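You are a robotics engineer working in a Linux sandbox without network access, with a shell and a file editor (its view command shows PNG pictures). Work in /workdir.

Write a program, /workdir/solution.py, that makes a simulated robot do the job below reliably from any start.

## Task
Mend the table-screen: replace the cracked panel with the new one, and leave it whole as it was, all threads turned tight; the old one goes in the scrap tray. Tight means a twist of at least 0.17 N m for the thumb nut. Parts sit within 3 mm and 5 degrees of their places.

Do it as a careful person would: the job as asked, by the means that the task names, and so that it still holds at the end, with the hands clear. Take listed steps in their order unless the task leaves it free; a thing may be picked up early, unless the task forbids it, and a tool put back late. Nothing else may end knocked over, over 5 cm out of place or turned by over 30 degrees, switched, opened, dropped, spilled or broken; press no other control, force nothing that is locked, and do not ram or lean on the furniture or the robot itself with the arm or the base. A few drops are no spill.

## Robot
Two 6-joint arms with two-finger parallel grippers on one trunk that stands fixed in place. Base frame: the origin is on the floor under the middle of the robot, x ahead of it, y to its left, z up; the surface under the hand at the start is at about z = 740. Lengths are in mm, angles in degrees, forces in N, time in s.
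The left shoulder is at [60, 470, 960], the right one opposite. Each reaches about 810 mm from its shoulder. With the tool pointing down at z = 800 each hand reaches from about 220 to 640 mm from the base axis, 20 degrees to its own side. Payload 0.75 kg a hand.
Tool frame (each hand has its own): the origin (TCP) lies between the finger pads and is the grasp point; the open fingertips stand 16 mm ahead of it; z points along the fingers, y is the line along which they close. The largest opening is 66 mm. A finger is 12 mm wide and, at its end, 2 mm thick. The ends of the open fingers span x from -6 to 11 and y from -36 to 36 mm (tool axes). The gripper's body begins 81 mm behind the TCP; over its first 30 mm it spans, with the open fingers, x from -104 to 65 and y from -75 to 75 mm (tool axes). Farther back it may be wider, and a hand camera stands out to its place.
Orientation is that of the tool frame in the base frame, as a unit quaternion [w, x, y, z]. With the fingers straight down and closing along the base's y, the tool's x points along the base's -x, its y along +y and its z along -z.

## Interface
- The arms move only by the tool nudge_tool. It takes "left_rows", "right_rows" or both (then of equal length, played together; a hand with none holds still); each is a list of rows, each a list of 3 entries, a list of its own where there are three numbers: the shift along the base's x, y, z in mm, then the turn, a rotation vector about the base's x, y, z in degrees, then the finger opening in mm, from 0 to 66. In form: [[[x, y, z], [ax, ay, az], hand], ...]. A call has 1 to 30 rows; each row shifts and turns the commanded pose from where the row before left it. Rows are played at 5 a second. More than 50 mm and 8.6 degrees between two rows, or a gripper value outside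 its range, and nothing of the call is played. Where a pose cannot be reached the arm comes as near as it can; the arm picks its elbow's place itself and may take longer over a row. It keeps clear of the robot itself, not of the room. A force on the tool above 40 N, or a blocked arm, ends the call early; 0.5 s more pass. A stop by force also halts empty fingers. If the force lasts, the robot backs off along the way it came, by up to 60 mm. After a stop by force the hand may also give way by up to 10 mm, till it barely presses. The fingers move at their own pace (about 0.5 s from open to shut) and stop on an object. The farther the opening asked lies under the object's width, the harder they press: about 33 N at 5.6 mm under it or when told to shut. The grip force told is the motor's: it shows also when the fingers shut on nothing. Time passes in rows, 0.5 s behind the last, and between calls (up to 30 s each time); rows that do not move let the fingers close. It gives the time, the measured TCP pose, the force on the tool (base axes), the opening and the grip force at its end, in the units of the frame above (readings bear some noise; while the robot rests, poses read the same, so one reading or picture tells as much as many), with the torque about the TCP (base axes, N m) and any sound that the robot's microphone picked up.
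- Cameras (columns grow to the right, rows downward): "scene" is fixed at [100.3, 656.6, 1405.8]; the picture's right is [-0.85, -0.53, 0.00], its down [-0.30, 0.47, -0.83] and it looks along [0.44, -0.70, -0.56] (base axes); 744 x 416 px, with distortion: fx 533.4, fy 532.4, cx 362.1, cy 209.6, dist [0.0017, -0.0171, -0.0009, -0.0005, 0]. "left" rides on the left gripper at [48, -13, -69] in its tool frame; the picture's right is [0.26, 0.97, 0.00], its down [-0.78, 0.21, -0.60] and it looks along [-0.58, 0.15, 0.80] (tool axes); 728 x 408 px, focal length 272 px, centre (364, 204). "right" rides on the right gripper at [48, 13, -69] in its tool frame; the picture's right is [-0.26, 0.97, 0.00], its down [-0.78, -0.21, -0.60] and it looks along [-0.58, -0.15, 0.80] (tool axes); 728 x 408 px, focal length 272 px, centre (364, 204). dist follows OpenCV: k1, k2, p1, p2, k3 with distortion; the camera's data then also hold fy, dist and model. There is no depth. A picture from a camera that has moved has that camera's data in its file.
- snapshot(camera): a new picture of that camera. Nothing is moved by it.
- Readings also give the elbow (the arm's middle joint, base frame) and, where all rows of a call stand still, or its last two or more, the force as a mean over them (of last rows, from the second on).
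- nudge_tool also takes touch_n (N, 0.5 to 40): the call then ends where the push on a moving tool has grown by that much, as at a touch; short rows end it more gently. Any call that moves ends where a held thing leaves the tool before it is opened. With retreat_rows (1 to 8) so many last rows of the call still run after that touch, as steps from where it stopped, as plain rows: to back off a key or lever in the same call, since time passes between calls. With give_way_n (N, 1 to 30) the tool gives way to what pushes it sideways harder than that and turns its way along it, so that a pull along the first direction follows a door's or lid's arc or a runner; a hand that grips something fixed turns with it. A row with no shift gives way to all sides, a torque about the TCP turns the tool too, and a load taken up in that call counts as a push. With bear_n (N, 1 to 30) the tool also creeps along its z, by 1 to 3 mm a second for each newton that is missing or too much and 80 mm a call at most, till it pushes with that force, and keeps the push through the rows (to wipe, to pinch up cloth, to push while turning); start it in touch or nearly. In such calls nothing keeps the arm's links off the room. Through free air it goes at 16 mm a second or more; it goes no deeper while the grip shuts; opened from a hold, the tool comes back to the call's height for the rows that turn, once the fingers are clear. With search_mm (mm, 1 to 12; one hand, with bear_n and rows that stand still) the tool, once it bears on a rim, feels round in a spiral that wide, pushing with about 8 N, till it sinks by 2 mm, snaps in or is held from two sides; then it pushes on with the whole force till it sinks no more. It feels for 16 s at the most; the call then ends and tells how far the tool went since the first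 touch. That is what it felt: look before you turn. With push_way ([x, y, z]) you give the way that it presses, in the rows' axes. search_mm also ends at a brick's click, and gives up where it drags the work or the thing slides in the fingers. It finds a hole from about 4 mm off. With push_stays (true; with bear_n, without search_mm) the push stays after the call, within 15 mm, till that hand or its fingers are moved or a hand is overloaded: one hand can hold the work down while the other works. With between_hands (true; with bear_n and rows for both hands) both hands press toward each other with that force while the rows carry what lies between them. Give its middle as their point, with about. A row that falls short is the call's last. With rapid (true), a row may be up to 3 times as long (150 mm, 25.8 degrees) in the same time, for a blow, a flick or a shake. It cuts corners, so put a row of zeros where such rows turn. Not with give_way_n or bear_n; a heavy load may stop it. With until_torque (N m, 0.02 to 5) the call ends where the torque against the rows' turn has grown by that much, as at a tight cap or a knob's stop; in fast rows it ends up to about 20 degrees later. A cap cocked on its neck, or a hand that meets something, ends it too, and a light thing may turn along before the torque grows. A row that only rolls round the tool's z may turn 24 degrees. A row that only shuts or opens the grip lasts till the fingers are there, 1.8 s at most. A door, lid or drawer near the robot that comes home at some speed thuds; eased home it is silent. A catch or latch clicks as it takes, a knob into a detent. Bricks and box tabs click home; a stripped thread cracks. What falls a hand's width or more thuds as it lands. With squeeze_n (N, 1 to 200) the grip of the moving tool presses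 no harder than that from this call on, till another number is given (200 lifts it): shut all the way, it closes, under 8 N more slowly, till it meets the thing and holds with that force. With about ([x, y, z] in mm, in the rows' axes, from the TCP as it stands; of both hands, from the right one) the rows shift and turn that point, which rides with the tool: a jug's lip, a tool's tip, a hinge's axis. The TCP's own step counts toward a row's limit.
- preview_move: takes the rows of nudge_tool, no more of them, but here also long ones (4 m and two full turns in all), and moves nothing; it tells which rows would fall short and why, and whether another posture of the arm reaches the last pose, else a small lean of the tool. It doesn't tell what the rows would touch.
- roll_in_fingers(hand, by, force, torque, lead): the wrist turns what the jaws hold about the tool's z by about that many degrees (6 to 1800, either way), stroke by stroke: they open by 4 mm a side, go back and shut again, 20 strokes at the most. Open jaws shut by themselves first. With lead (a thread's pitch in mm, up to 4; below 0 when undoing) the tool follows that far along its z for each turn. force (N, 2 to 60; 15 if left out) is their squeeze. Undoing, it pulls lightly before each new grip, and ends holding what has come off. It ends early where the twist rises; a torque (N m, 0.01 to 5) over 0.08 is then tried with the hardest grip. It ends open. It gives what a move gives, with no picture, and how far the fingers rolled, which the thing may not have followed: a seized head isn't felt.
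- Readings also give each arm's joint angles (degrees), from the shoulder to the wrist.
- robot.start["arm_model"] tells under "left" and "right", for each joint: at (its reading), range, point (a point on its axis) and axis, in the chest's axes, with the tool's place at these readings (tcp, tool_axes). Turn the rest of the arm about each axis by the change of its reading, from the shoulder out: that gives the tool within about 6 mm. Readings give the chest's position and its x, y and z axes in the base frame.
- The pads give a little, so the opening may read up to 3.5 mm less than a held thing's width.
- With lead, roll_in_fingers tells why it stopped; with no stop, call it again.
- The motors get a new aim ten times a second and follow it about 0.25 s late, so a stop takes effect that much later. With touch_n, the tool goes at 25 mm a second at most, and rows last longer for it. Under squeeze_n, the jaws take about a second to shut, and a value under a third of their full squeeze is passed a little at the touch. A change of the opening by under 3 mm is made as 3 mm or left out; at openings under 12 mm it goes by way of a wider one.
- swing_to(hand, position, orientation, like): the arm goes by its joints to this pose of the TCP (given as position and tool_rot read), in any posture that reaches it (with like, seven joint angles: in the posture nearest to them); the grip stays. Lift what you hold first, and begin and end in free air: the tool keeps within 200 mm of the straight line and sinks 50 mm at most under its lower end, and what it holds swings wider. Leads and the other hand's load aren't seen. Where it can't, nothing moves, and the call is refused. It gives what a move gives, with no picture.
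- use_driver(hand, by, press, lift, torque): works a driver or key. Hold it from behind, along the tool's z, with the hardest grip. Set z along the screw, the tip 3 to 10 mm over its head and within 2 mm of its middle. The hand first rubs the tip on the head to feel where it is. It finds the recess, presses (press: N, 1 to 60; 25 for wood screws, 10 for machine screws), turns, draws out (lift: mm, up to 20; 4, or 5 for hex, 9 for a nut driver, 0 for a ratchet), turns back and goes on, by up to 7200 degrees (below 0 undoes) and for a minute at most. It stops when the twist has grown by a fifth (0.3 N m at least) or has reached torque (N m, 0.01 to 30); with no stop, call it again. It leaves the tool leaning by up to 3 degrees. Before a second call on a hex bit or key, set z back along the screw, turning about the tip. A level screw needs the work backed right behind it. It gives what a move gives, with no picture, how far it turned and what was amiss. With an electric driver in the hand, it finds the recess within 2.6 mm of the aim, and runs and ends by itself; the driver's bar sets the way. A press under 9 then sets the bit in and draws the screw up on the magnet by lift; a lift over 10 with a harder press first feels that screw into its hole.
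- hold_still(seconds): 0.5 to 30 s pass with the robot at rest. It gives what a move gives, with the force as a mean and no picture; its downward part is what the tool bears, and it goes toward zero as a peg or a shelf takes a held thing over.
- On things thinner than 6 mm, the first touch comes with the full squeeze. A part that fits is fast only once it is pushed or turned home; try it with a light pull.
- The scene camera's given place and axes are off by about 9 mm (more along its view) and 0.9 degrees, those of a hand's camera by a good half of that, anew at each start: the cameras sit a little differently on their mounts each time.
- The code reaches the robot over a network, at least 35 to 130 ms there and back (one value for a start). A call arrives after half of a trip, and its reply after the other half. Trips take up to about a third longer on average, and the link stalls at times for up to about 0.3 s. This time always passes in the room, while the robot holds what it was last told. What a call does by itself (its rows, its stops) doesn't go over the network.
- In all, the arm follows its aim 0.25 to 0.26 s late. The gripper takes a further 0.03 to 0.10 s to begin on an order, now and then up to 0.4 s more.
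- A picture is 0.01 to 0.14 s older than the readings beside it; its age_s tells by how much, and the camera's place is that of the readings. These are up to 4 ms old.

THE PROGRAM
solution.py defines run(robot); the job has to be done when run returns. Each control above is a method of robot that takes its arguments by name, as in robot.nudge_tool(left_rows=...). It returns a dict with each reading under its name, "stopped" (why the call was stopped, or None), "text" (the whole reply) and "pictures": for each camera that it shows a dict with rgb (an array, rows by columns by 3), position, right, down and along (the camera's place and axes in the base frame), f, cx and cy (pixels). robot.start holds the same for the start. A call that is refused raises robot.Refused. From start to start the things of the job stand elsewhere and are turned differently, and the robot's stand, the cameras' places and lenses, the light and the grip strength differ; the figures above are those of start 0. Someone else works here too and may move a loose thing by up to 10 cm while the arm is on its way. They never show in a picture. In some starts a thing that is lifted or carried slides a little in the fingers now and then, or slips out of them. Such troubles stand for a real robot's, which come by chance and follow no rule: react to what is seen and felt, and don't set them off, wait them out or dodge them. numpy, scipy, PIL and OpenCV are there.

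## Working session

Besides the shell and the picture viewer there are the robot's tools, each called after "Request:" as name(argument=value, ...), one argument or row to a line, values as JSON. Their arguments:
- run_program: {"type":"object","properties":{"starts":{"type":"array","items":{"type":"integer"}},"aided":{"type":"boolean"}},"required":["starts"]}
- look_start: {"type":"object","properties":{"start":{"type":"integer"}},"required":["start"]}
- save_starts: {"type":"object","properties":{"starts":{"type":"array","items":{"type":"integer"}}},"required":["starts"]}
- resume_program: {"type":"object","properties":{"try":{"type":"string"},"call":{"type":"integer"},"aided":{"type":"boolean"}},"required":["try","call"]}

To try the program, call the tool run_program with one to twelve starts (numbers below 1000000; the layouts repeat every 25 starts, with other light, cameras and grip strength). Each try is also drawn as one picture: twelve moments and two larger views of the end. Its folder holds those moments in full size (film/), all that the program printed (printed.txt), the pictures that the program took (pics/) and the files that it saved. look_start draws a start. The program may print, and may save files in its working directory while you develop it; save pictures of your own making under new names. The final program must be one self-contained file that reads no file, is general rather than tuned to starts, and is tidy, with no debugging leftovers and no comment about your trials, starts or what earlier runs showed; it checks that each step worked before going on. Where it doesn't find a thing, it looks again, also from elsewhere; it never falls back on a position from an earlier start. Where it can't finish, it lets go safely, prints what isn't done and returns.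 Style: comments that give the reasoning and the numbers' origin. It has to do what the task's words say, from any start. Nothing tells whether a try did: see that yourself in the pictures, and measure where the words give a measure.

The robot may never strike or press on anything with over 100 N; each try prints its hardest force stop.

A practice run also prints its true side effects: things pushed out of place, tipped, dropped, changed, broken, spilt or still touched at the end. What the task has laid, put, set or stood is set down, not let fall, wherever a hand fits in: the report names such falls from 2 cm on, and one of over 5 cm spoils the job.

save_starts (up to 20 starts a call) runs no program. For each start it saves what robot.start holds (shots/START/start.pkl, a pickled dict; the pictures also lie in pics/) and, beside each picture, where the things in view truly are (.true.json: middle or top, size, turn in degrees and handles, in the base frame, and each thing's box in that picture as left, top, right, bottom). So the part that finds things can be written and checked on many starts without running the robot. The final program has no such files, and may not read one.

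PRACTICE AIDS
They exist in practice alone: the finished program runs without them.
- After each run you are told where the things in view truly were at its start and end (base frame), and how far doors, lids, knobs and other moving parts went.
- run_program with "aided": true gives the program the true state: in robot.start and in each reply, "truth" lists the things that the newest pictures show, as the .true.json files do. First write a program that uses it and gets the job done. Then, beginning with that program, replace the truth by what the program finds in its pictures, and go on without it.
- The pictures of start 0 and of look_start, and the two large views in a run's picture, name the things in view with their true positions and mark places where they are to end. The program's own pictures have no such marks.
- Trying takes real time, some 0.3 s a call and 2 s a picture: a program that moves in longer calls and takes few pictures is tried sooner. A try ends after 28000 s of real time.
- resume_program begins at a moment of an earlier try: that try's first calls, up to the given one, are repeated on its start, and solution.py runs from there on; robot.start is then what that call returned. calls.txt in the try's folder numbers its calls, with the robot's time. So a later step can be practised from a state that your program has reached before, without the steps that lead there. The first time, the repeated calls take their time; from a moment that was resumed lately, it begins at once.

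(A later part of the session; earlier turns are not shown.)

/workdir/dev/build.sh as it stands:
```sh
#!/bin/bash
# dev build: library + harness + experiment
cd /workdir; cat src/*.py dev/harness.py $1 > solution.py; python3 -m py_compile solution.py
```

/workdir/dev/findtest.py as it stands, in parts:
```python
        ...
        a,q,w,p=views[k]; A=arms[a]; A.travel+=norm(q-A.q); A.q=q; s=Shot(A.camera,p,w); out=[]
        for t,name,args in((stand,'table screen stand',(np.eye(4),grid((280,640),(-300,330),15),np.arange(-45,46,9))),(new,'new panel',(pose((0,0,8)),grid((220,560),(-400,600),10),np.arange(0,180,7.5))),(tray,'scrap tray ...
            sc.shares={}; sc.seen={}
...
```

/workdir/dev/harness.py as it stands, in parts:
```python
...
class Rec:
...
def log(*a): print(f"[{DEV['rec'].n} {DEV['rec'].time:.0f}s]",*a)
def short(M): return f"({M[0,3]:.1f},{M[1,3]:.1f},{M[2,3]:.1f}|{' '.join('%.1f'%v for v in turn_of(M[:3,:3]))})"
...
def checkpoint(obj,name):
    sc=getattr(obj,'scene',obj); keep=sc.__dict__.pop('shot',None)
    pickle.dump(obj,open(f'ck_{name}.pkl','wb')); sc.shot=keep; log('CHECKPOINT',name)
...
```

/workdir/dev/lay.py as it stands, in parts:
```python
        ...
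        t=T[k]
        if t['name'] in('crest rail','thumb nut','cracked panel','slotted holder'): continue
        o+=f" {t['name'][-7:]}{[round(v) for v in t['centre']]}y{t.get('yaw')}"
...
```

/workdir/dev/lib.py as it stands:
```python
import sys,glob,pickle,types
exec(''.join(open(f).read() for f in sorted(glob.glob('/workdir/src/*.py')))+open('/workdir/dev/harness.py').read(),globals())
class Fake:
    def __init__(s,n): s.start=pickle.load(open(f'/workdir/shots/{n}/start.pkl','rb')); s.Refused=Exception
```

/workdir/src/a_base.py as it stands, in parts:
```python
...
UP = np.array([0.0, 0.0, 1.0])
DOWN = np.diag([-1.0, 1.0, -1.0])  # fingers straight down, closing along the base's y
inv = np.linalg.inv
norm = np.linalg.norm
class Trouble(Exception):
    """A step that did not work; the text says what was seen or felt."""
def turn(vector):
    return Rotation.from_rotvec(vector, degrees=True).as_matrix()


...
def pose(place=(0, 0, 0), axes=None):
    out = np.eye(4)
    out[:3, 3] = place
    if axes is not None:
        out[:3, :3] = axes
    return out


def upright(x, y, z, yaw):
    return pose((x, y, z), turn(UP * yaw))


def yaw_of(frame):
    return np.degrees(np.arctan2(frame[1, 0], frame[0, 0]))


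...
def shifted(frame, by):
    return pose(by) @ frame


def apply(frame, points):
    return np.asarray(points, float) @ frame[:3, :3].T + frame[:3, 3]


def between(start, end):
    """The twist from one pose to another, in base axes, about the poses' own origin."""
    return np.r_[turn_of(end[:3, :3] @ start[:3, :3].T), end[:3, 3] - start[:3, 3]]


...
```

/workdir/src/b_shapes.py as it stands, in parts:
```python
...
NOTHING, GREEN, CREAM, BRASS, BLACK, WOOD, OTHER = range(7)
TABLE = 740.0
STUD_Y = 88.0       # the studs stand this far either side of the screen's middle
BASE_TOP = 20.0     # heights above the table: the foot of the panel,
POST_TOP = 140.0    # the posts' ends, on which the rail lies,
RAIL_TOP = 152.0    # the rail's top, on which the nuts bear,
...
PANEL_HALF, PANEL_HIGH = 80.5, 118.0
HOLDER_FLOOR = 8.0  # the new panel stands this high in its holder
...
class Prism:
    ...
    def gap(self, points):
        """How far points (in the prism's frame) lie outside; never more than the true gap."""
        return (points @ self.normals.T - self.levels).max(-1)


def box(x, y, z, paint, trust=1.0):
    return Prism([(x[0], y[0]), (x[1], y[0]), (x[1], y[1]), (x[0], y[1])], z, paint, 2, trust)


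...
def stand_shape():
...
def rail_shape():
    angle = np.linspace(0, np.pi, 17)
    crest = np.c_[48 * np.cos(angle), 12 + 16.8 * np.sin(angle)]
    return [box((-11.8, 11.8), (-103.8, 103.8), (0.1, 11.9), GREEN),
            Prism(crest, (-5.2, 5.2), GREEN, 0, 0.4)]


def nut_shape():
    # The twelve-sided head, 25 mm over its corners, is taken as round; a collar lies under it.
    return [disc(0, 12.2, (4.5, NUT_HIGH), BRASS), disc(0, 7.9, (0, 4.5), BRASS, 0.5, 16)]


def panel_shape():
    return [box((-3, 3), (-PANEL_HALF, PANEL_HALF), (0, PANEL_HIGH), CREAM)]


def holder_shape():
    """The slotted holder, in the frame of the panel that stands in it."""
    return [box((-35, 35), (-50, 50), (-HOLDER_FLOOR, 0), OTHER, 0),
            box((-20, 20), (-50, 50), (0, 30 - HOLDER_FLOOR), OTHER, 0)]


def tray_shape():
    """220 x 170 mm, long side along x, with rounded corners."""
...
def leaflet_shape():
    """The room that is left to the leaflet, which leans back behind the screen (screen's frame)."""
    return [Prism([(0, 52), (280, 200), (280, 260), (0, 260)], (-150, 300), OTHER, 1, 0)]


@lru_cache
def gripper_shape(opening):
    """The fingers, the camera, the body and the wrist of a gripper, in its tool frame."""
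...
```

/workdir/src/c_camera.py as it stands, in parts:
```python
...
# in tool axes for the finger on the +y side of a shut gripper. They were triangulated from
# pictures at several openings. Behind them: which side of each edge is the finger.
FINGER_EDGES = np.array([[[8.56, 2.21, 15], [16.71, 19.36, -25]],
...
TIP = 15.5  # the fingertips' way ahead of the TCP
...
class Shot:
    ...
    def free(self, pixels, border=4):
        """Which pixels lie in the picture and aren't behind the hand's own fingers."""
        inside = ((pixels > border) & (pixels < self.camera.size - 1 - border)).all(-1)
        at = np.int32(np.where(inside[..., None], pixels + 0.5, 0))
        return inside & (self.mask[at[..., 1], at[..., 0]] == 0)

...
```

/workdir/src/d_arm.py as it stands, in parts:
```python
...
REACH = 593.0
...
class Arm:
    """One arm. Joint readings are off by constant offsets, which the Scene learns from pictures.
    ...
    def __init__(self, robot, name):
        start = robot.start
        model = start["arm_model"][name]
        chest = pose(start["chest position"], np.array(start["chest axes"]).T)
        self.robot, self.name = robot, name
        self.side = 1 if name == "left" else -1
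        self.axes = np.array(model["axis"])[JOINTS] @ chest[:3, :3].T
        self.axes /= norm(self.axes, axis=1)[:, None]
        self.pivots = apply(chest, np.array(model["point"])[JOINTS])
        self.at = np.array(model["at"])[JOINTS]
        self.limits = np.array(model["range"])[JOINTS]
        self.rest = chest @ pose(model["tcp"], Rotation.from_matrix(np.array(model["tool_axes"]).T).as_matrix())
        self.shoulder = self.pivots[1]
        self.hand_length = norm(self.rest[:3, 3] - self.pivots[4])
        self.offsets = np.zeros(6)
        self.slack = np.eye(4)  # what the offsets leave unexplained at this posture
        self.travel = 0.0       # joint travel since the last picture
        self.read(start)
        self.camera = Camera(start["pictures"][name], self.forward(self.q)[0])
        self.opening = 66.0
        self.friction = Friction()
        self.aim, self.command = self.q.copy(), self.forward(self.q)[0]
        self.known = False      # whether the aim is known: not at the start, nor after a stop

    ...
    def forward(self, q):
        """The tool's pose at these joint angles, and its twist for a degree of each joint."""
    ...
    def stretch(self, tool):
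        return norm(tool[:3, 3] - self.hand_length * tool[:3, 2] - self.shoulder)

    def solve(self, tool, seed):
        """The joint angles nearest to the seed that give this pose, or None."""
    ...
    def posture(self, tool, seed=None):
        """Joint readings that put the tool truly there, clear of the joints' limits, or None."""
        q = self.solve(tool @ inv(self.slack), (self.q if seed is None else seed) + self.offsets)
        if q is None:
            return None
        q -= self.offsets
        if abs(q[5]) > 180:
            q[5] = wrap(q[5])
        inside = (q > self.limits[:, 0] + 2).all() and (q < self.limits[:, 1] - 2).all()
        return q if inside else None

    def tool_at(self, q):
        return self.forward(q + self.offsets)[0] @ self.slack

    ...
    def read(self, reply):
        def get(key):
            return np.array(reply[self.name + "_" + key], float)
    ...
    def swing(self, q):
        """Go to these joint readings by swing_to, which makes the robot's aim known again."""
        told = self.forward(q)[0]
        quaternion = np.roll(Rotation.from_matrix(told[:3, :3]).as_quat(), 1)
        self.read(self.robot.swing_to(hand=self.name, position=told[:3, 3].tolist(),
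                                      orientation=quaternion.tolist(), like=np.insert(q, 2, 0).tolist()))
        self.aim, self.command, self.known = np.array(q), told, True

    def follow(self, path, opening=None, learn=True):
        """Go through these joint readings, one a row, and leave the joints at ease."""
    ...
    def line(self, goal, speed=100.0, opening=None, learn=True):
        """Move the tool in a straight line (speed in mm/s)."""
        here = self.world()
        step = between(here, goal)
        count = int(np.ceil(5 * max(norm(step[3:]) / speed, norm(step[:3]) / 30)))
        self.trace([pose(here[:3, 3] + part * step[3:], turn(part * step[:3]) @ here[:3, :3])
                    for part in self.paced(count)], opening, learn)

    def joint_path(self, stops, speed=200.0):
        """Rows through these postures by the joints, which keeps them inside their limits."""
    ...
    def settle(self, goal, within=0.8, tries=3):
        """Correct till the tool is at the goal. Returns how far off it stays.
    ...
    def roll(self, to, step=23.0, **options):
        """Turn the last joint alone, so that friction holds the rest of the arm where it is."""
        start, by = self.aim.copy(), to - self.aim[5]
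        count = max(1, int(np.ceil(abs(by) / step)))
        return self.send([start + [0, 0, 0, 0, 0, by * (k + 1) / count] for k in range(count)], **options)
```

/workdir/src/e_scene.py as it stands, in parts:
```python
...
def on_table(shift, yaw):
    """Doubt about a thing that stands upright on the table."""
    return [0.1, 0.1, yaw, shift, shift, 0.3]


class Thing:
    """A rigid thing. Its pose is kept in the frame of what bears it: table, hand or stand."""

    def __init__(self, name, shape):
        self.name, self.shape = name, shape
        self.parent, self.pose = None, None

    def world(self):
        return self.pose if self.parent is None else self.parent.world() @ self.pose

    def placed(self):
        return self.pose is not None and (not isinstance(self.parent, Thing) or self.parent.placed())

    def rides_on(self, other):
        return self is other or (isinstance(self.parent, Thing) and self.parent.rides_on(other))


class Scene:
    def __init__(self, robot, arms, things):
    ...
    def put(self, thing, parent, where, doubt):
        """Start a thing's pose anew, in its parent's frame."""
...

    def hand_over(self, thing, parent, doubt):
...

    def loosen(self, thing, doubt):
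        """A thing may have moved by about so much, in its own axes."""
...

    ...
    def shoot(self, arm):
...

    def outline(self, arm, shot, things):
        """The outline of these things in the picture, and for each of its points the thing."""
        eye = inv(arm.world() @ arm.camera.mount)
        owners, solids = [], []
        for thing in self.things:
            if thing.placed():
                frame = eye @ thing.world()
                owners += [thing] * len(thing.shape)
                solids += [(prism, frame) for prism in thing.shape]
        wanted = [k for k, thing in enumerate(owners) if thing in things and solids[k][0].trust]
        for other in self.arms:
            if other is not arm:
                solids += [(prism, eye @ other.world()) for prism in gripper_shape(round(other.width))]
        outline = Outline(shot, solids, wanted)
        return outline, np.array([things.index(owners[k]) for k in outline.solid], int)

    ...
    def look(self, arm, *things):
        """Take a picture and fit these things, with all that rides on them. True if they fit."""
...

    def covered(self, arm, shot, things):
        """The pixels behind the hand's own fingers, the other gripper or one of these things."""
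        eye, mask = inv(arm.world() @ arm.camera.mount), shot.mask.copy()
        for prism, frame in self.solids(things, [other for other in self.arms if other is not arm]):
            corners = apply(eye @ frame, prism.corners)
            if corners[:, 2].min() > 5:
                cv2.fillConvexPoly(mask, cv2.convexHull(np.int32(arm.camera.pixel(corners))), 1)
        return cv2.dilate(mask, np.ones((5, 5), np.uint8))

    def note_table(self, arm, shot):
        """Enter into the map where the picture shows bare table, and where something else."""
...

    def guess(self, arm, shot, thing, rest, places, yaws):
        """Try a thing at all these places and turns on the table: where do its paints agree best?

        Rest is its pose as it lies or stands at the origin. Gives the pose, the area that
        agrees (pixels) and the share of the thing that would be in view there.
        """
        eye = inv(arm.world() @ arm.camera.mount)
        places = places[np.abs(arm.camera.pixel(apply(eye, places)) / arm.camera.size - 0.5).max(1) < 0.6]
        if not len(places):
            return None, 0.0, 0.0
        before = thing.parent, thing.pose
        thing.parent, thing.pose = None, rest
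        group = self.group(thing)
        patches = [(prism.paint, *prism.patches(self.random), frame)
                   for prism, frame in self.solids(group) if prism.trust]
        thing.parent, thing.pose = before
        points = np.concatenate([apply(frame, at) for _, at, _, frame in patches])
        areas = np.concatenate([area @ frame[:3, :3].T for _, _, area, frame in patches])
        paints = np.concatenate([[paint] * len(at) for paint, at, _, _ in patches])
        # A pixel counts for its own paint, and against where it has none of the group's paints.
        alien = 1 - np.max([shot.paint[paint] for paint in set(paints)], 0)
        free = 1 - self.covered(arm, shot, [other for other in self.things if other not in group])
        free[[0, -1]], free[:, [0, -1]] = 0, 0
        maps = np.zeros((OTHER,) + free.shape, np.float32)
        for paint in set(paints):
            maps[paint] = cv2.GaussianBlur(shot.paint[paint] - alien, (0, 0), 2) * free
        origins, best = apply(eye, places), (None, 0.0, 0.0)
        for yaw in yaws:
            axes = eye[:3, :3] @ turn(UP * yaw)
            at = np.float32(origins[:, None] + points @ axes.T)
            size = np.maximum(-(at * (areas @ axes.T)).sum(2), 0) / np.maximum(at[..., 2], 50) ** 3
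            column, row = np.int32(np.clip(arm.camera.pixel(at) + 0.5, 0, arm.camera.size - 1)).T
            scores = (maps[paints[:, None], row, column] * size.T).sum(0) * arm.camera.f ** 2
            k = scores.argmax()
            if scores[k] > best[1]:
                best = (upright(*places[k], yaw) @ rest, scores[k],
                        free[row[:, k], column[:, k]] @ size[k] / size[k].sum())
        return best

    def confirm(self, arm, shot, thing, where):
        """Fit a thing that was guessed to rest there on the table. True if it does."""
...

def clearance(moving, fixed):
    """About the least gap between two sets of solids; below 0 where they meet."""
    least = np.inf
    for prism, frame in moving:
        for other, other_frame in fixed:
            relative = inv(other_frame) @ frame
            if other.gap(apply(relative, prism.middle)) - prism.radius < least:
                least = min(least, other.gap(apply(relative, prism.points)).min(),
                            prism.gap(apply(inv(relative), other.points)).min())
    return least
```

View /workdir/runs/017_start0/film.png

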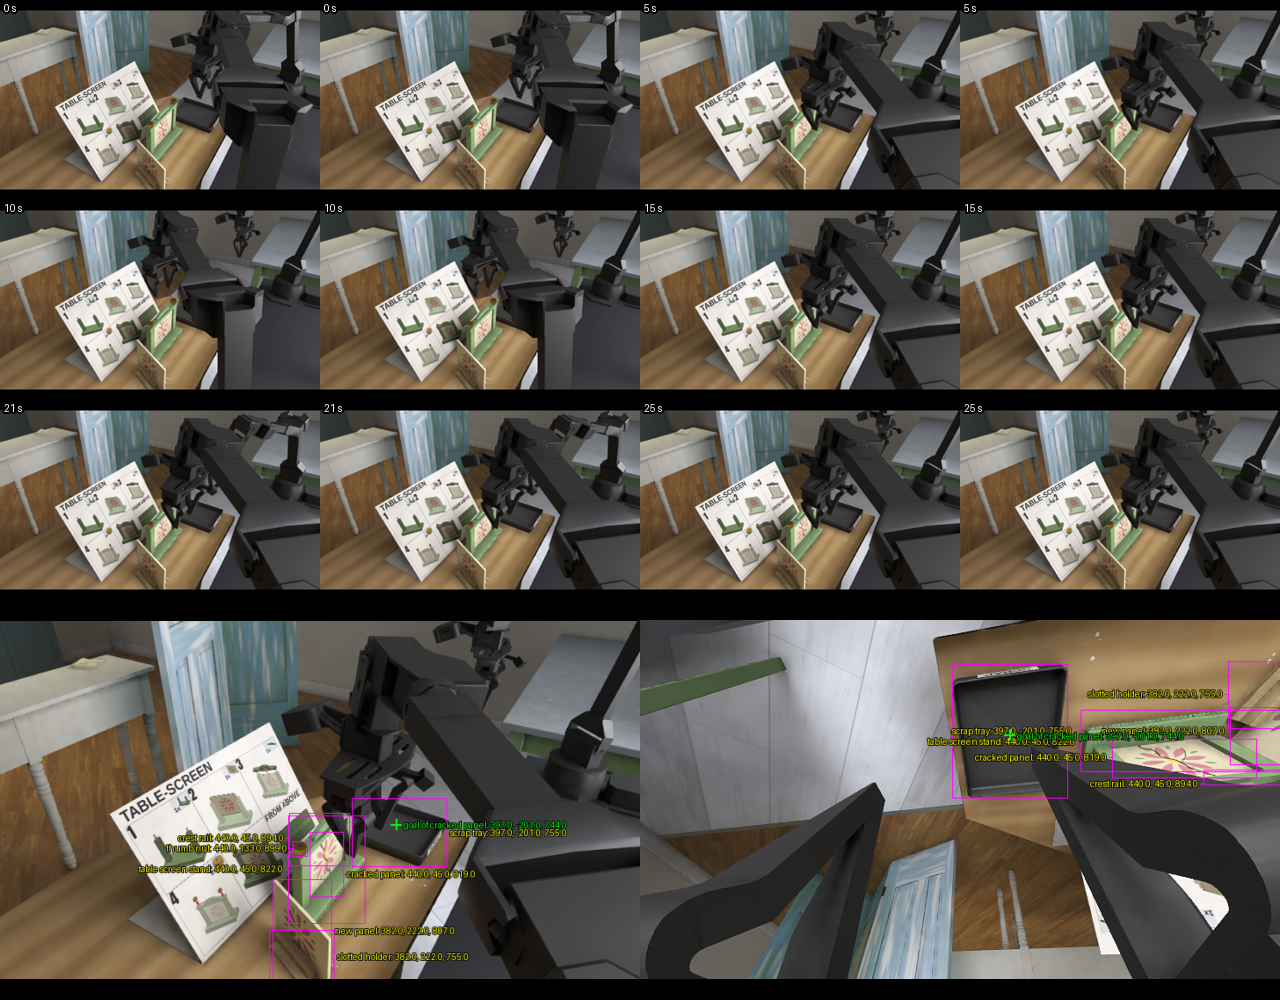

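```bash
cd /workdir; python3 - <<'E'
p='src/e_scene.py'; s=open(p).read()
a=s.index("def clearance(")
s=s[:a]+'''def clearance(moving, fixed, enough=40.0):
    """About the least gap between two sets of solids; below 0 where they meet."""
    least = enough
    if not fixed:
        return least
    middles = np.array([apply(frame, prism.middle) for prism, frame in fixed])
    radii = np.array([prism.radius for prism, _ in fixed])
    for prism, frame in moving:
        apart = norm(middles - apply(frame, prism.middle), axis=1) - radii - prism.radius
        for k in np.flatnonzero(apart < least):
            other, other_frame = fixed[k]
            relative = inv(other_frame) @ frame
            # One face of the other prism with all corners well beyond it settles the matter.
            if (apply(relative, prism.corners) @ other.normals.T - other.levels).min(0).max() < least:
                least = min(least, other.gap(apply(relative, prism.points)).min(),
                            prism.gap(apply(inv(relative), other.points)).min())
    return least


'''
s=s.replace('''    def rides_on(self''','''    def root(self):
        """The thing that rests on the table or in a hand and bears this one, or this one itself."""
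        return self.parent.root() if isinstance(self.parent, Thing) else self

    def rides_on(self''')
s=s.replace("return self is other or (isinstance(self.parent, Thing) and self.parent.rides_on(other))","return other in (self, self.parent) or (isinstance(self.parent, Thing) and self.parent.rides_on(other))")
s=s.replace('''    def __init__(self, name, shape):
        self.name, self.shape = name, shape
''','''    def __init__(self, name, shape, rest=None, yaws=range(0, 180, 9)):
        self.name, self.shape = name, shape
        self.rest = np.eye(4) if rest is None else rest  # its pose on the table, but for place and turn
        self.yaws = yaws                                 # the turns that look different
        corners = np.concatenate([prism.corners for prism in shape])
        self.middle = (corners.min(0) + corners.max(0)) / 2
''')
s=s.replace('''thing, rest, places, yaws):
        """Try a thing at all these places and turns on the table: where do its paints agree best?

        Rest is its pose as it lies or stands at the origin. Gives the pose, the area that
        agrees (pixels) and the share of the thing that would be in view there.
        """''','''thing, places):
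        """Try a thing at all these places on the table: where do its paints agree best?

        Gives the pose, the area that agrees (pixels) and the share of it that is in view there.
        """''').replace("thing.parent, thing.pose = None, rest\n","thing.parent, thing.pose = None, thing.rest\n").replace("for yaw in yaws:","for yaw in thing.yaws:").replace("yaw) @ rest, scores","yaw) @ thing.rest, scores")
s=s.replace('''        free = 1 - self.covered(arm, shot, [other for other in self.things if other not in group])
        free[[0, -1]], free[:, [0, -1]] = 0, 0
        maps = np.zeros((OTHER,) + free.shape, np.float32)
        for paint in set(paints):
            maps[paint] = cv2.GaussianBlur(shot.paint[paint] - alien, (0, 0), 2) * free
''','''        free = 1 - self.covered(arm, shot, [])
        free[[0, -1]], free[:, [0, -1]] = 0, 0
        open_to_it = free * (1 - self.covered(arm, shot, [other for other in self.things if other not in group]))
        maps = np.zeros((OTHER,) + free.shape, np.float32)
        for paint in set(paints):
            maps[paint] = cv2.GaussianBlur(shot.paint[paint] - alien, (0, 0), 2) * open_to_it
''')
# the leaflet's room must not hide outlines
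s=s.replace('''            if thing.placed():
                frame''','''            if thing.placed() and thing.shape[0].paint != NOTHING:
                frame''')
s=s.replace('''            if corners[:, 2].min() > 5:
                cv2''','''            if corners[:, 2].min() > 5:
                cv2''')
open(p,'w').write(s)
p='src/b_shapes.py'; s=open(p).read()
s=s.replace("(-150, 300), OTHER, 1, 0)]","(-150, 330), NOTHING, 1, 0)]")
s=s.replace('''@lru_cache''','''PLATFORM = box((0, 160), (-400, 400), (780, 880), OTHER, 0)  # the front of what bears the arms


@lru_cache''')
open(p,'w').write(s)
p='src/d_arm.py'; s=open(p).read()
s=s.replace('''        q = self.solve(tool @ inv(self.slack), (self.q if seed is None else seed) + self.offsets)
''','''        if seed is None:
            # Elbow up and wrist bent down, with the waist turned to the wrist.
            wrist = tool[:3, 3] - self.hand_length * tool[:3, 2] - self.shoulder
            waist = np.degrees(np.arctan2(wrist[1], wrist[0])) * self.axes[0, 2]
            seed = [waist, 20, 70, 0, 80, 0]
            seed[5] = np.clip(between(self.forward(seed)[0], tool)[:3] @ tool[:3, 2] * self.spin, -150, 150)
        q = self.solve(tool @ inv(self.slack), seed + self.offsets)
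''')
s=s.replace('''        self.offsets = np.zeros(6)
''','''        self.spin = np.sign(self.axes[5] @ self.rest[:3, 2])  # the last joint's way about the tool's z
        self.offsets = np.zeros(6)
''')
open(p,'w').write(s)
E
python3 - <<'E'
exec(open('/workdir/dev/lib.py').read())
r=Fake(0)
for h in('left','right'):
    A=Arm(r,h); print(A.axes,A.at,A.spin,A.q, A.posture(A.world()))
    for yaw in (-120,-90,0,90,120):
        t=time.time(); print(yaw,A.posture(pose((400,A.side*100,900),turn(UP*yaw)@DOWN)),time.time()-t)
E
```

```text
[[ 0.    0.   -1.  ]
 [ 0.86  0.5   0.  ]
 [ 0.86  0.5   0.  ]
 [-0.5   0.85 -0.17]
 [ 0.86  0.5   0.  ]
 [ 0.01 -0.01  1.  ]] [ 59.84  10.34  70.     0.   100.5   59.6 ] -1.0 [ 59.84  10.32  69.99   0.03 100.49  59.59] [ 59.84  10.32  69.99   0.03 100.49  59.59]
-120 [ 47.43  32.99  72.37  -0.04  74.67 -72.6 ] 0.0038683414459228516
-90 [ 47.43  32.99  72.36  -0.03  74.69 -42.61] 0.003573894500732422
0 [47.42 32.99 72.36  0.04 74.69 47.37] 0.0033075809478759766
90 [ 47.42  32.97  72.39   0.03  74.61 137.37] 0.003969669342041016
120 [ 47.43  32.97  72.39   0.01  74.6  167.38] 0.0044214725494384766
[[ 0.    0.    1.  ]
 [-0.8   0.6   0.  ]
 [-0.8   0.6   0.  ]
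 [ 0.6   0.8   0.07]
 [-0.8   0.6   0.  ]
 [-0.01 -0.01 -1.  ]] [53.31 22.99 63.1   0.01 94.93 53.  ] 1.0 [53.3  22.97 63.11 -0.   94.93 52.98] [53.3  22.97 63.11 -0.   94.93 52.98]
-120 [ 47.42  32.93  72.47   0.01  74.57 167.37] 0.0036895275115966797
-90 [ 47.41  32.93  72.46   0.03  74.58 137.36] 0.003692150115966797
0 [47.4  32.97 72.39  0.03 74.68 47.35] 0.023018836975097656
90 [ 47.43  32.98  72.37  -0.03  74.69 -42.61] 0.04343557357788086
120 [ 47.43  32.97  72.39  -0.05  74.66 -72.6 ] 0.00969839096069336
```

```bash
cd /workdir; cat > src/f_work.py <<'E'
# ---------------------------------------------------------------------------------------------
# Looking, travelling, picking and placing
# ---------------------------------------------------------------------------------------------
def eye_pose(camera, target, heading, pitch, distance):
    """The tool's pose that has the target 20 degrees over the picture's middle, clear of the fingers."""
    sight = turn(UP * heading) @ turn([0, pitch, 0])
    axes = sight @ turn([0, -20, 0]) @ np.array([[0, 0, 1], [1, 0, 0], [0, 1, 0]])
    return pose(target - distance * sight[:, 0], axes) @ inv(camera.mount)


def room(tool, load, obstacles):
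    """The least gap round a hand's solids (tool frame) at this pose, the table included."""
    moving = [(prism, tool @ frame) for prism, frame in load]
    lowest = min(apply(frame, prism.corners)[:, 2].min() for prism, frame in moving)
    return min(clearance(moving, obstacles), lowest - TABLE)


def hand(opening):
    return [(prism, np.eye(4)) for prism in gripper_shape(round(opening))]


def table_grid(middle, half, step=10.0):
    """Places on the table round a point, as far as the arms can reach."""
    x, y = np.meshgrid(*(np.arange(m - h, m + h + 1, step) for m, h in zip(middle, half)))
    places = np.c_[x.ravel(), y.ravel(), np.full(x.size, TABLE)]
    return places[(places[:, 0] > 200) & (places[:, 0] < 650)]


class Worker:
    """The two arms among the things."""

    def __init__(self, robot, things):
        self.arms = [Arm(robot, "left"), Arm(robot, "right")]
        self.scene = Scene(robot, self.arms, things)

    def other(self, arm):
        return self.arms[arm is self.arms[0]]

    def held(self, arm):
        return next((thing for thing in self.scene.things if thing.parent is arm), None)

    def by_nearness(self, point):
        return sorted(self.arms, key=lambda arm: norm(arm.shoulder - point))

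    # -- travelling --

    def load(self, arm):
        things = [thing for thing in self.scene.things if thing.rides_on(arm)]
        to_tool = inv(arm.world())
        return hand(arm.width) + [(prism, to_tool @ frame) for prism, frame in self.scene.solids(things)]

    def obstacles(self, arm, *but):
        things = [thing for thing in self.scene.things if not any(map(thing.rides_on, (arm, *but)))]
        return self.scene.solids(things, [self.other(arm)]) + [(PLATFORM, np.eye(4))]

    @staticmethod
    def home(arm):
        """High up on the arm's own side, out of the other arm's way."""
        return pose((240, 330 * arm.side, 1080), DOWN)

    @staticmethod
    def raised(arm, tool, by):
        """The pose so much higher, drawn toward the shoulder as far as the reach demands."""
        tool = shifted(tool, UP * by)
        for _ in range(20):
            if arm.stretch(tool) > REACH:
                inward = (arm.shoulder - tool[:3, 3]) * [1, 1, 0]
                tool = shifted(tool, 10 * inward / norm(inward))
        return tool

    def route(self, arm, goal):
        """A path to the goal that keeps 25 mm from everything (less only near its ends), or None."""
        here, load, obstacles = arm.world(), self.load(arm), self.obstacles(arm)
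        ends = [(tool[:3, 3], room(tool, load, obstacles) - 3) for tool in (here, goal)]

        def clear(q):
            tool = arm.tool_at(q)
            need = min(25, *(gap + 0.15 * norm(tool[:3, 3] - place) for place, gap in ends))
            return room(tool, load, obstacles) >= need

        ways = [[]]
        for by in (50, 110, 190):
            out, over = self.raised(arm, here, by), self.raised(arm, goal, by)
            ways += [[out], [over], [out, over]]
        ways += [[out, self.home(arm), over]]
        for way in ways:
            stops = [arm.posture(tool) for tool in way + [goal]]
            if all(q is not None for q in stops):
                path = arm.joint_path(stops)
                if all(clear(q) and clear((q + last) / 2) for q, last in zip(path, [arm.q] + path)):
                    return path
        return None

    def travel(self, arm, goal):
        path = self.route(arm, goal)
        if path is None:
            raise Trouble(f"the {arm.name} arm has no free way to {np.round(goal[:3, 3])}")
        arm.follow(path)

    def retire(self, arm):
        if norm(between(arm.world(), self.home(arm))) > 30:
            self.travel(arm, self.home(arm))

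    # -- looking --

    def face(self, arm, target, heading=0.0, pitch=52.0, distance=340.0, keep_out=()):
        """Take the hand to where it sees the target as nearly like this as it can. False if nowhere."""
        load, obstacles = self.load(arm), self.obstacles(arm) + list(keep_out)
        changes = product((0, 15, -15, 30, -30, 50, -50, 75, -75), (0, 10, -10, 22), (0, 50, -50, 110))
        for change in sorted(changes, key=lambda c: norm(np.divide(c, (25, 12, 60)))):
            tool = eye_pose(arm.camera, target, *np.add((heading, pitch, distance), change))
            if (arm.stretch(tool) < REACH and room(tool, load, obstacles) > 35
                    and arm.posture(tool) is not None):
                path = self.route(arm, tool)
                if path is not None:
                    arm.follow(path)
                    return True
        return False

    def spot(self, arm, thing, near=None):
        """Seek a thing on the table from where the hand is. Gives its likely place and if it is sure."""
        shot = self.scene.shoot(arm)
        places = table_grid((420, 0), (220, 650), 14) if near is None else table_grid(near[:2], (140, 140))
        where, area, shown = self.scene.guess(arm, shot, thing, places)
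        if area < 60:
            return None, False
        found = shown > 0.85 and self.scene.confirm(arm, shot, thing, where)
        if found:
            self.scene.note_table(arm, shot)
        return apply(thing.world() if found else where, thing.middle), found

    def search(self, thing, hint=None):
        """Find a thing on the table: where it is thought to be, and else along the whole table."""
        if thing.placed():
            hint = apply(thing.world(), thing.middle)
        thing.parent = thing.pose = None
        aims = [] if hint is None else [(hint, 0), (hint, 45), (hint, -45)]
        aims += [(np.array([400, y, TABLE + 50]), 0) for y in (0, 250, -250, 450, -450)]
        for count, (target, heading) in enumerate(aims):
            arms = sorted(self.by_nearness(target), key=lambda arm: self.held(arm) is not None)
            near = hint if count == 0 else None
            # What is glimpsed at a picture's edge is then looked at squarely.
            for _ in range(2):
                arm = next((arm for arm in arms if self.make_way(arm) and self.face(arm, target, heading)), None)
                if arm is None:
                    break
                near, found = self.spot(arm, thing, near)
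                if found and norm(near - target) < 90:
                    return arm
                thing.pose = None
                if near is None:
                    break
                target = near
        raise Trouble(f"the {thing.name} is nowhere to be seen")

    def make_way(self, arm):
        """Send the other arm home, if it is free to go."""
        if self.held(self.other(arm)) is None:
            self.retire(self.other(arm))
        return True

    def see(self, arm, *things):
        """Look at these things and at all that they stand on. Raises Trouble if they aren't there."""
        roots = list(dict.fromkeys(thing.root() for thing in things))
        if not self.scene.look(arm, *roots):
            raise Trouble(f"the {' or the '.join(root.name for root in roots)} isn't seen where it should be")

    def locate(self, arm, thing, heading=0.0, distance=300.0):
        """Make sure of where a thing is, with this arm if it can, as someone may have moved it."""
        root = thing.root()
        self.make_way(arm)
        if root.placed():
            self.scene.loosen(root, on_table(3, 2))
            if (self.face(arm, apply(root.world(), root.middle), heading, distance=distance)
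                    and self.scene.look(arm, root)):
                self.scene.note_table(arm, self.scene.shot)
                return
        self.search(root)
        self.make_way(arm)

    # -- picking and placing --

    def reach_round(self, arm, thing, grip, opening, heights):
        """Bring the open fingers down round a thing, looking at it from each of these heights."""
        self.make_way(arm)
        arm.grip(opening)
        for count, height in enumerate(heights):
            goal = shifted(thing.world() @ grip, UP * height)
            if count == 0:
                self.travel(arm, goal)
            else:
                arm.line(goal, 60)
            self.scene.loosen(thing.root(), on_table(2, 1))
            self.see(arm, thing)
        arm.line(thing.world() @ grip, 40)
        arm.settle(thing.world() @ grip, 1.0)

    def clasp(self, arm, thing, width, force=200):
        """Shut the fingers on a thing, which reads up to 3.5 mm thinner than it is."""
        arm.grip(0, force)
        if not width - 4.5 < arm.width < width + 2:
            raise Trouble(f"the fingers shut to {arm.width} mm on the {thing.name}")

    def take(self, arm, thing, grip, width):
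        """Shut the fingers, and from now on reckon the thing's pose from the hand's."""
        self.clasp(arm, thing, width)
        self.scene.hand_over(thing, arm, [1, 1, 1, 1, 1, 1])
        # The pads centre the thing and turn it square to themselves.
        off = between(inv(grip), thing.pose)
        slide = inv(grip) @ pose(inv(thing.pose)[:3, 3] - inv(thing.pose)[:3, 3])
        centre = apply(thing.pose, grip[:3, 3])
        thing.pose = pose(centre * [1, 0, 1], turn([0, off[1], 0])) @ slide

    def bring(self, arm, where):
        """The tool's pose that has the held thing there."""
        return where @ inv(self.held(arm).pose)

    def let_go(self, arm, parent, opening, doubt):
        thing = self.held(arm)
        self.scene.hand_over(thing, parent, doubt)
        arm.grip(opening)

    def rise(self, arm, by, speed=80.0):
        arm.line(shifted(arm.world(), UP * by), speed, learn=self.held(arm) is not None)

    def bare_gap(self):
        """For each cell of the table's map, the way to the nearest one that isn't known to be bare."""
        return 10 * cv2.distanceTransform(np.uint8(self.scene.bare > 0.5), cv2.DIST_L2, 5) - 5

    def on_bare(self, gaps, points):
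        cell = (points[..., :2] - self.scene.cells[0, 0, :2]) / 10
        return map_coordinates(gaps, np.moveaxis(cell, -1, 0), order=1)


E
cat > src/g_job.py <<'E'
# ---------------------------------------------------------------------------------------------
# The job
# ---------------------------------------------------------------------------------------------
NUT_GRIP = pose((0, 0, TIP + 3.5), DOWN)  # fingertips just under the nut's twelve-sided head
NUT_WIDE, RAIL_WIDE, PANEL_WIDE = 25.0, 24.0, 6.0
NUT_OPEN, RAIL_OPEN, PANEL_OPEN = 36, 44, 30
NUT_FREE = 158.0  # six turns of 1 mm over the rail the nut leaves the thread
STROKE = 168.0    # the last joint turns this far either way


def edge_grips(height, offsets, leans):
    """Grips across an upright plate with the fingertips at this height, the most upright first.

    The hand leans within the plate's plane, which gives it up to 100 mm more reach. Its camera
    is kept on the upper side.
    """
    choices = sorted(product(offsets, leans, (1, -1)), key=lambda c: 1.5 * c[0] + c[1])
    return [pose((0, side * offset, height), turn([-side * lean, 0, 0]) @ turn(UP * 90 * side) @ DOWN)
            @ pose((-3.5, 0, -TIP)) for offset, lean, side in choices]


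RAIL_GRIPS = edge_grips(3.5, (0,), (0, 10, 20, 30))
SCREEN_GRIPS = edge_grips(POST_TOP - 1, (0,), (0, 10, 20, 30))
PANEL_GRIPS = edge_grips(PANEL_HIGH - 25, (0, 15, 30), (0, 10, 20, 30))
PANEL_OUT = POST_TOP - BASE_TOP  # the panel is out of its grooves when it has risen so far
HALF_TURN = upright(0, 0, 0, 180)


class Job(Worker):
    def __init__(self, robot):
        self.stand = Thing("screen", stand_shape(), yaws=range(-81, 90, 9))
        self.rail = Thing("rail", rail_shape())
        self.nuts = [Thing(f"{side} thumb nut", nut_shape(), yaws=[0]) for side in ("left", "right")]
        self.old = Thing("cracked panel", panel_shape())
        self.new = Thing("new panel", panel_shape(), pose(UP * HOLDER_FLOOR), range(0, 180, 6))
        self.holder = Thing("holder", holder_shape())
        self.tray = Thing("scrap tray", tray_shape())
        self.leaflet = Thing("leaflet", leaflet_shape())
        super().__init__(robot, [self.stand, self.rail, *self.nuts, self.old, self.new,
                                 self.holder, self.tray, self.leaflet])
        self.seats = {self.rail: pose(UP * POST_TOP), self.old: pose(UP * BASE_TOP), self.new: pose(UP * BASE_TOP),
                      self.nuts[0]: pose((0, STUD_Y, RAIL_TOP)), self.nuts[1]: pose((0, -STUD_Y, RAIL_TOP))}
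        for thing in (self.rail, self.old, *self.nuts):
            self.scene.put(thing, self.stand, self.seats[thing], [0.1, 0.1, 0.1, 0.3, 0.3, 0.15])
        self.scene.put(self.holder, self.new, np.eye(4), [0.01] * 6)
        self.screen_home = None

    # -- survey --

    def calibrate(self):
        """Find each camera's true mount from its own fingers, seen wide and half open."""
        start = self.scene.robot.start
        for arm in self.arms:
            shots = [(start["pictures"][arm.name]["rgb"], arm.width)]
            arm.swing(arm.posture(self.home(arm)))
            for opening in (24, 50):
                arm.grip(opening)
                shots.append((self.scene.robot.snapshot(camera=arm.name)["pictures"][arm.name]["rgb"], arm.width))
            arm.grip(66)
            arm.camera.calibrate(shots)

    def survey(self):
        scene, stand = self.scene, self.stand
        first = self.search(stand)
        scene.put(self.leaflet, None, stand.world(), [0.01] * 6)
        # Each arm sees the screen from two sides, which tells how far its joints' readings are off.
        hints = {}
        for arm in (first, self.other(first)):
            for heading, pitch, distance in ((-55 * arm.side, 45, 300), (0, 70, 350)):
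                self.make_way(arm)
                if self.face(arm, apply(stand.world(), stand.middle), heading, pitch, distance) and scene.look(arm, stand):
                    for thing in (self.new, self.tray):
                        where, area, shown = scene.guess(arm, scene.shot, thing, table_grid((420, 0), (220, 650), 16))
                        if where is not None:
                            hints.setdefault(thing, []).append((area * shown, apply(where, thing.middle)))
        self.screen_home = stand.world()
        scene.put(self.leaflet, None, self.screen_home, [0.01] * 6)
        for thing in (self.tray, self.new):
            self.search(thing, max(hints.get(thing, [(0, None)]), key=lambda hint: hint[0])[1])

    # -- reach --

    def workable(self, where):
        """Whether the arms reach both nuts, and the panels' ways out and in, with the screen there."""
        lifts = [where @ shifted(self.seats[nut], UP * 32) @ NUT_GRIP for nut in self.nuts]
        top = where @ pose(UP * (POST_TOP + 14))
        arms = [self.by_nearness(thing.world()[:3, 3])[0] for thing in (self.tray, self.new)]
        return (all(min(arm.stretch(tool) for arm in self.arms) < REACH - 3 for tool in lifts)
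                and all(min(arm.stretch(top @ grip) for grip in PANEL_GRIPS) < REACH - 3 for arm in arms))

    def choose(self, thing, grips, places, opening, arms=None, but=()):
        """The first arm and grip that can have a thing at all these poses, with room for the hand."""
        for arm in arms or self.by_nearness(places[0][:3, 3]):
            obstacles = self.scene.solids([other for other in self.scene.things
                                           if not any(map(other.rides_on, (thing, *but, *self.arms)))])
            for spare, grip in product((25, 0), grips):
                tools = [place @ grip for place in places]
                if (all(arm.stretch(tool) < REACH - spare for tool in tools)
                        and all(arm.posture(tool) is not None for tool in tools)
                        and all(room(tool, hand(opening), obstacles) > 2 for tool in tools)):
                    return arm, grip
        raise Trouble(f"no grip on the {thing.name} is within reach")

    def working_place(self):
        """The nearest place to the screen's present one at which it can be worked on."""
        here, gaps = self.stand.world(), self.bare_gap()
        group = self.scene.group(self.stand)
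        solids = [(prism, inv(here) @ frame) for prism, frame in self.scene.solids([self.stand])]
        others = self.scene.solids([thing for thing in (self.tray, self.new, self.holder) if thing not in group])
        shifts = sorted(product(range(-130, 1, 5), range(-60, 61, 5), [0]), key=norm)
        for shift in shifts:
            where = shifted(here, shift)
            if self.workable(where) and (not any(shift) or all(
                    clearance([(prism, shifted(here, np.multiply(shift, part)) @ frame) for prism, frame in solids],
                              others) > 7 for part in (0.5, 1))):
                return where
        raise Trouble("there is no place where the arms reach all of the screen")

    def move_screen(self, where):
        """Carry the whole screen by its rail, just clear of the table."""
        stand = self.stand
        arm, grip = self.choose(stand, SCREEN_GRIPS, [shifted(stand.world(), UP * 50), shifted(where, UP * 50)], RAIL_OPEN)
        self.reach_round(arm, stand, grip, RAIL_OPEN, (50,))
        self.take(arm, stand, grip, RAIL_WIDE)
        arm.line(shifted(arm.world(), UP * 14), 30, learn=False)
        arm.line(shifted(self.bring(arm, where), UP * 12), 50)
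        arm.line(shifted(self.bring(arm, where), -UP * 1.5), 20, learn=False)
        self.set_down(arm, RAIL_OPEN, 45)

    def set_down(self, arm, opening, rise):
        """Let go of a thing that stands on the table, back off and see that it stands there."""
        thing = self.held(arm)
        where = thing.world()
        arm.grip(opening)
        self.scene.put(thing, None, upright(*where[:2, 3], TABLE, yaw_of(where)), on_table(3, 2))
        self.rise(arm, rise)
        self.see(arm, thing)

    # -- nuts --

    def nut_pose(self, arm, nut):
        """The grip on a nut with the hand turned as it is."""
        return upright(*nut.world()[:3, 3], yaw_of(arm.world() @ pose(axes=DOWN))) @ NUT_GRIP

    def nut_height(self, nut):
        return (inv(self.stand.world()) @ nut.world())[2, 3]

    def nut_arm(self, nut):
        above = self.stand.world() @ shifted(self.seats[nut], UP * 32) @ NUT_GRIP
        return min(self.arms, key=lambda arm: arm.stretch(above))

    def wind_back(self, arm, nut, way):
        """Open, turn the hand back for a stroke this way round, and centre it on the nut anew."""
        arm.grip(NUT_OPEN)
        arm.roll(-way * STROKE)
        # Each stroke drags the light screen along by about 1 mm and half a degree.
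        self.scene.loosen(self.stand, on_table(2, 2))
        self.scene.loosen(nut, [0, 0, 0, 0.1, 0.1, 1])
        self.see(arm, nut)
        arm.settle(self.nut_pose(arm, nut), 0.9)

    def unscrew(self, nut):
        arm = self.nut_arm(nut)
        way = -arm.spin
        self.locate(arm, nut)
        self.reach_round(arm, nut, NUT_GRIP, NUT_OPEN, (30,))
        for count in range(14):
            self.wind_back(arm, nut, way)
            free = self.nut_height(nut) > NUT_FREE - 0.6
            log('stroke', count, '%.2f' % self.nut_height(nut), short(self.stand.pose))
            self.clasp(arm, nut, NUT_WIDE, 200 if self.nut_height(nut) < RAIL_TOP + 0.5 else 12)
            arm.roll(way * STROKE)
            if free:
                break
        else:
            raise Trouble(f"the {nut.name} doesn't come off")
        self.clasp(arm, nut, NUT_WIDE)
        self.scene.put(nut, arm, inv(NUT_GRIP), [1.5, 1.5, 0.01, 1, 1, 1.5])
        self.rise(arm, 22, 30)
        self.see(arm, nut, self.stand)
        return arm

    def parking(self, arm, thing):
        """Poses on bare table, the nearest first, at which the hand can set a thing down."""
        gaps, scene = self.bare_gap(), self.scene
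        places = scene.cells[(gaps > 25) & (scene.cells[..., 0] < self.screen_home[0, 3] + 20)]
        load, obstacles = hand(RAIL_OPEN) + self.load(arm)[len(hand(0)):], self.obstacles(arm)
        corners = np.concatenate([prism.points[::6] for prism in thing.shape])
        here = thing.world()
        for place in places[np.argsort(norm(places - here[:3, 3], axis=1))]:
            for yaw in (0, 90, -90) if thing is self.rail else (0, 90, -90, 180):
                where = upright(*place, yaw + (yaw_of(here) if thing is self.rail else 0))
                tool = self.bring(arm, where)
                if (arm.stretch(shifted(tool, UP * 60)) < REACH - 10
                        and self.on_bare(gaps, apply(where, corners)).min() > 15
                        and clearance([(prism, tool @ frame) for prism, frame in load], obstacles) > 20
                        and arm.posture(tool) is not None):
                    return where
        raise Trouble(f"there is no bare place for the {thing.name}")

    def park(self, arm):
        thing = self.held(arm)
        where = self.parking(arm, thing)
        self.travel(arm, shifted(self.bring(arm, where), UP * 45))
        arm.line(shifted(self.bring(arm, where), UP * 8), 60)
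        arm.line(shifted(self.bring(arm, where), -UP * 2), 20, learn=False)
        self.set_down(arm, RAIL_OPEN, 50)


E
cat > dev/e6.py <<'E'
def report(job,*names):
    log('EST',*[f"{t.name}{short(t.world())}" for t in job.scene.things if t.placed() and t.name in names])
def exp(robot):
    robot=DEV['rec']=Rec(robot); DEV['nshow']=1; job=Job(robot)
    job.calibrate(); job.survey(); report(job,'screen','new panel','scrap tray'); log(job.arms[0].offsets,job.arms[1].offsets)
    cv2.imwrite('bare.png',cv2.resize(np.uint8(255*job.scene.bare),None,fx=4,fy=4,interpolation=0))
    checkpoint(job,'survey')
    where=job.working_place(); log('work at',short(where))
    if norm(between(where,job.stand.world()))>3: job.move_screen(where)
    checkpoint(job,'moved')
    for nut in job.nuts:
        arm=job.unscrew(nut); checkpoint(job,'off'+nut.name[0]); job.park(arm); report(job,nut.name); checkpoint(job,'parked'+nut.name[0])
E
dev/build.sh dev/e6.py
```

```text
(no output)
```

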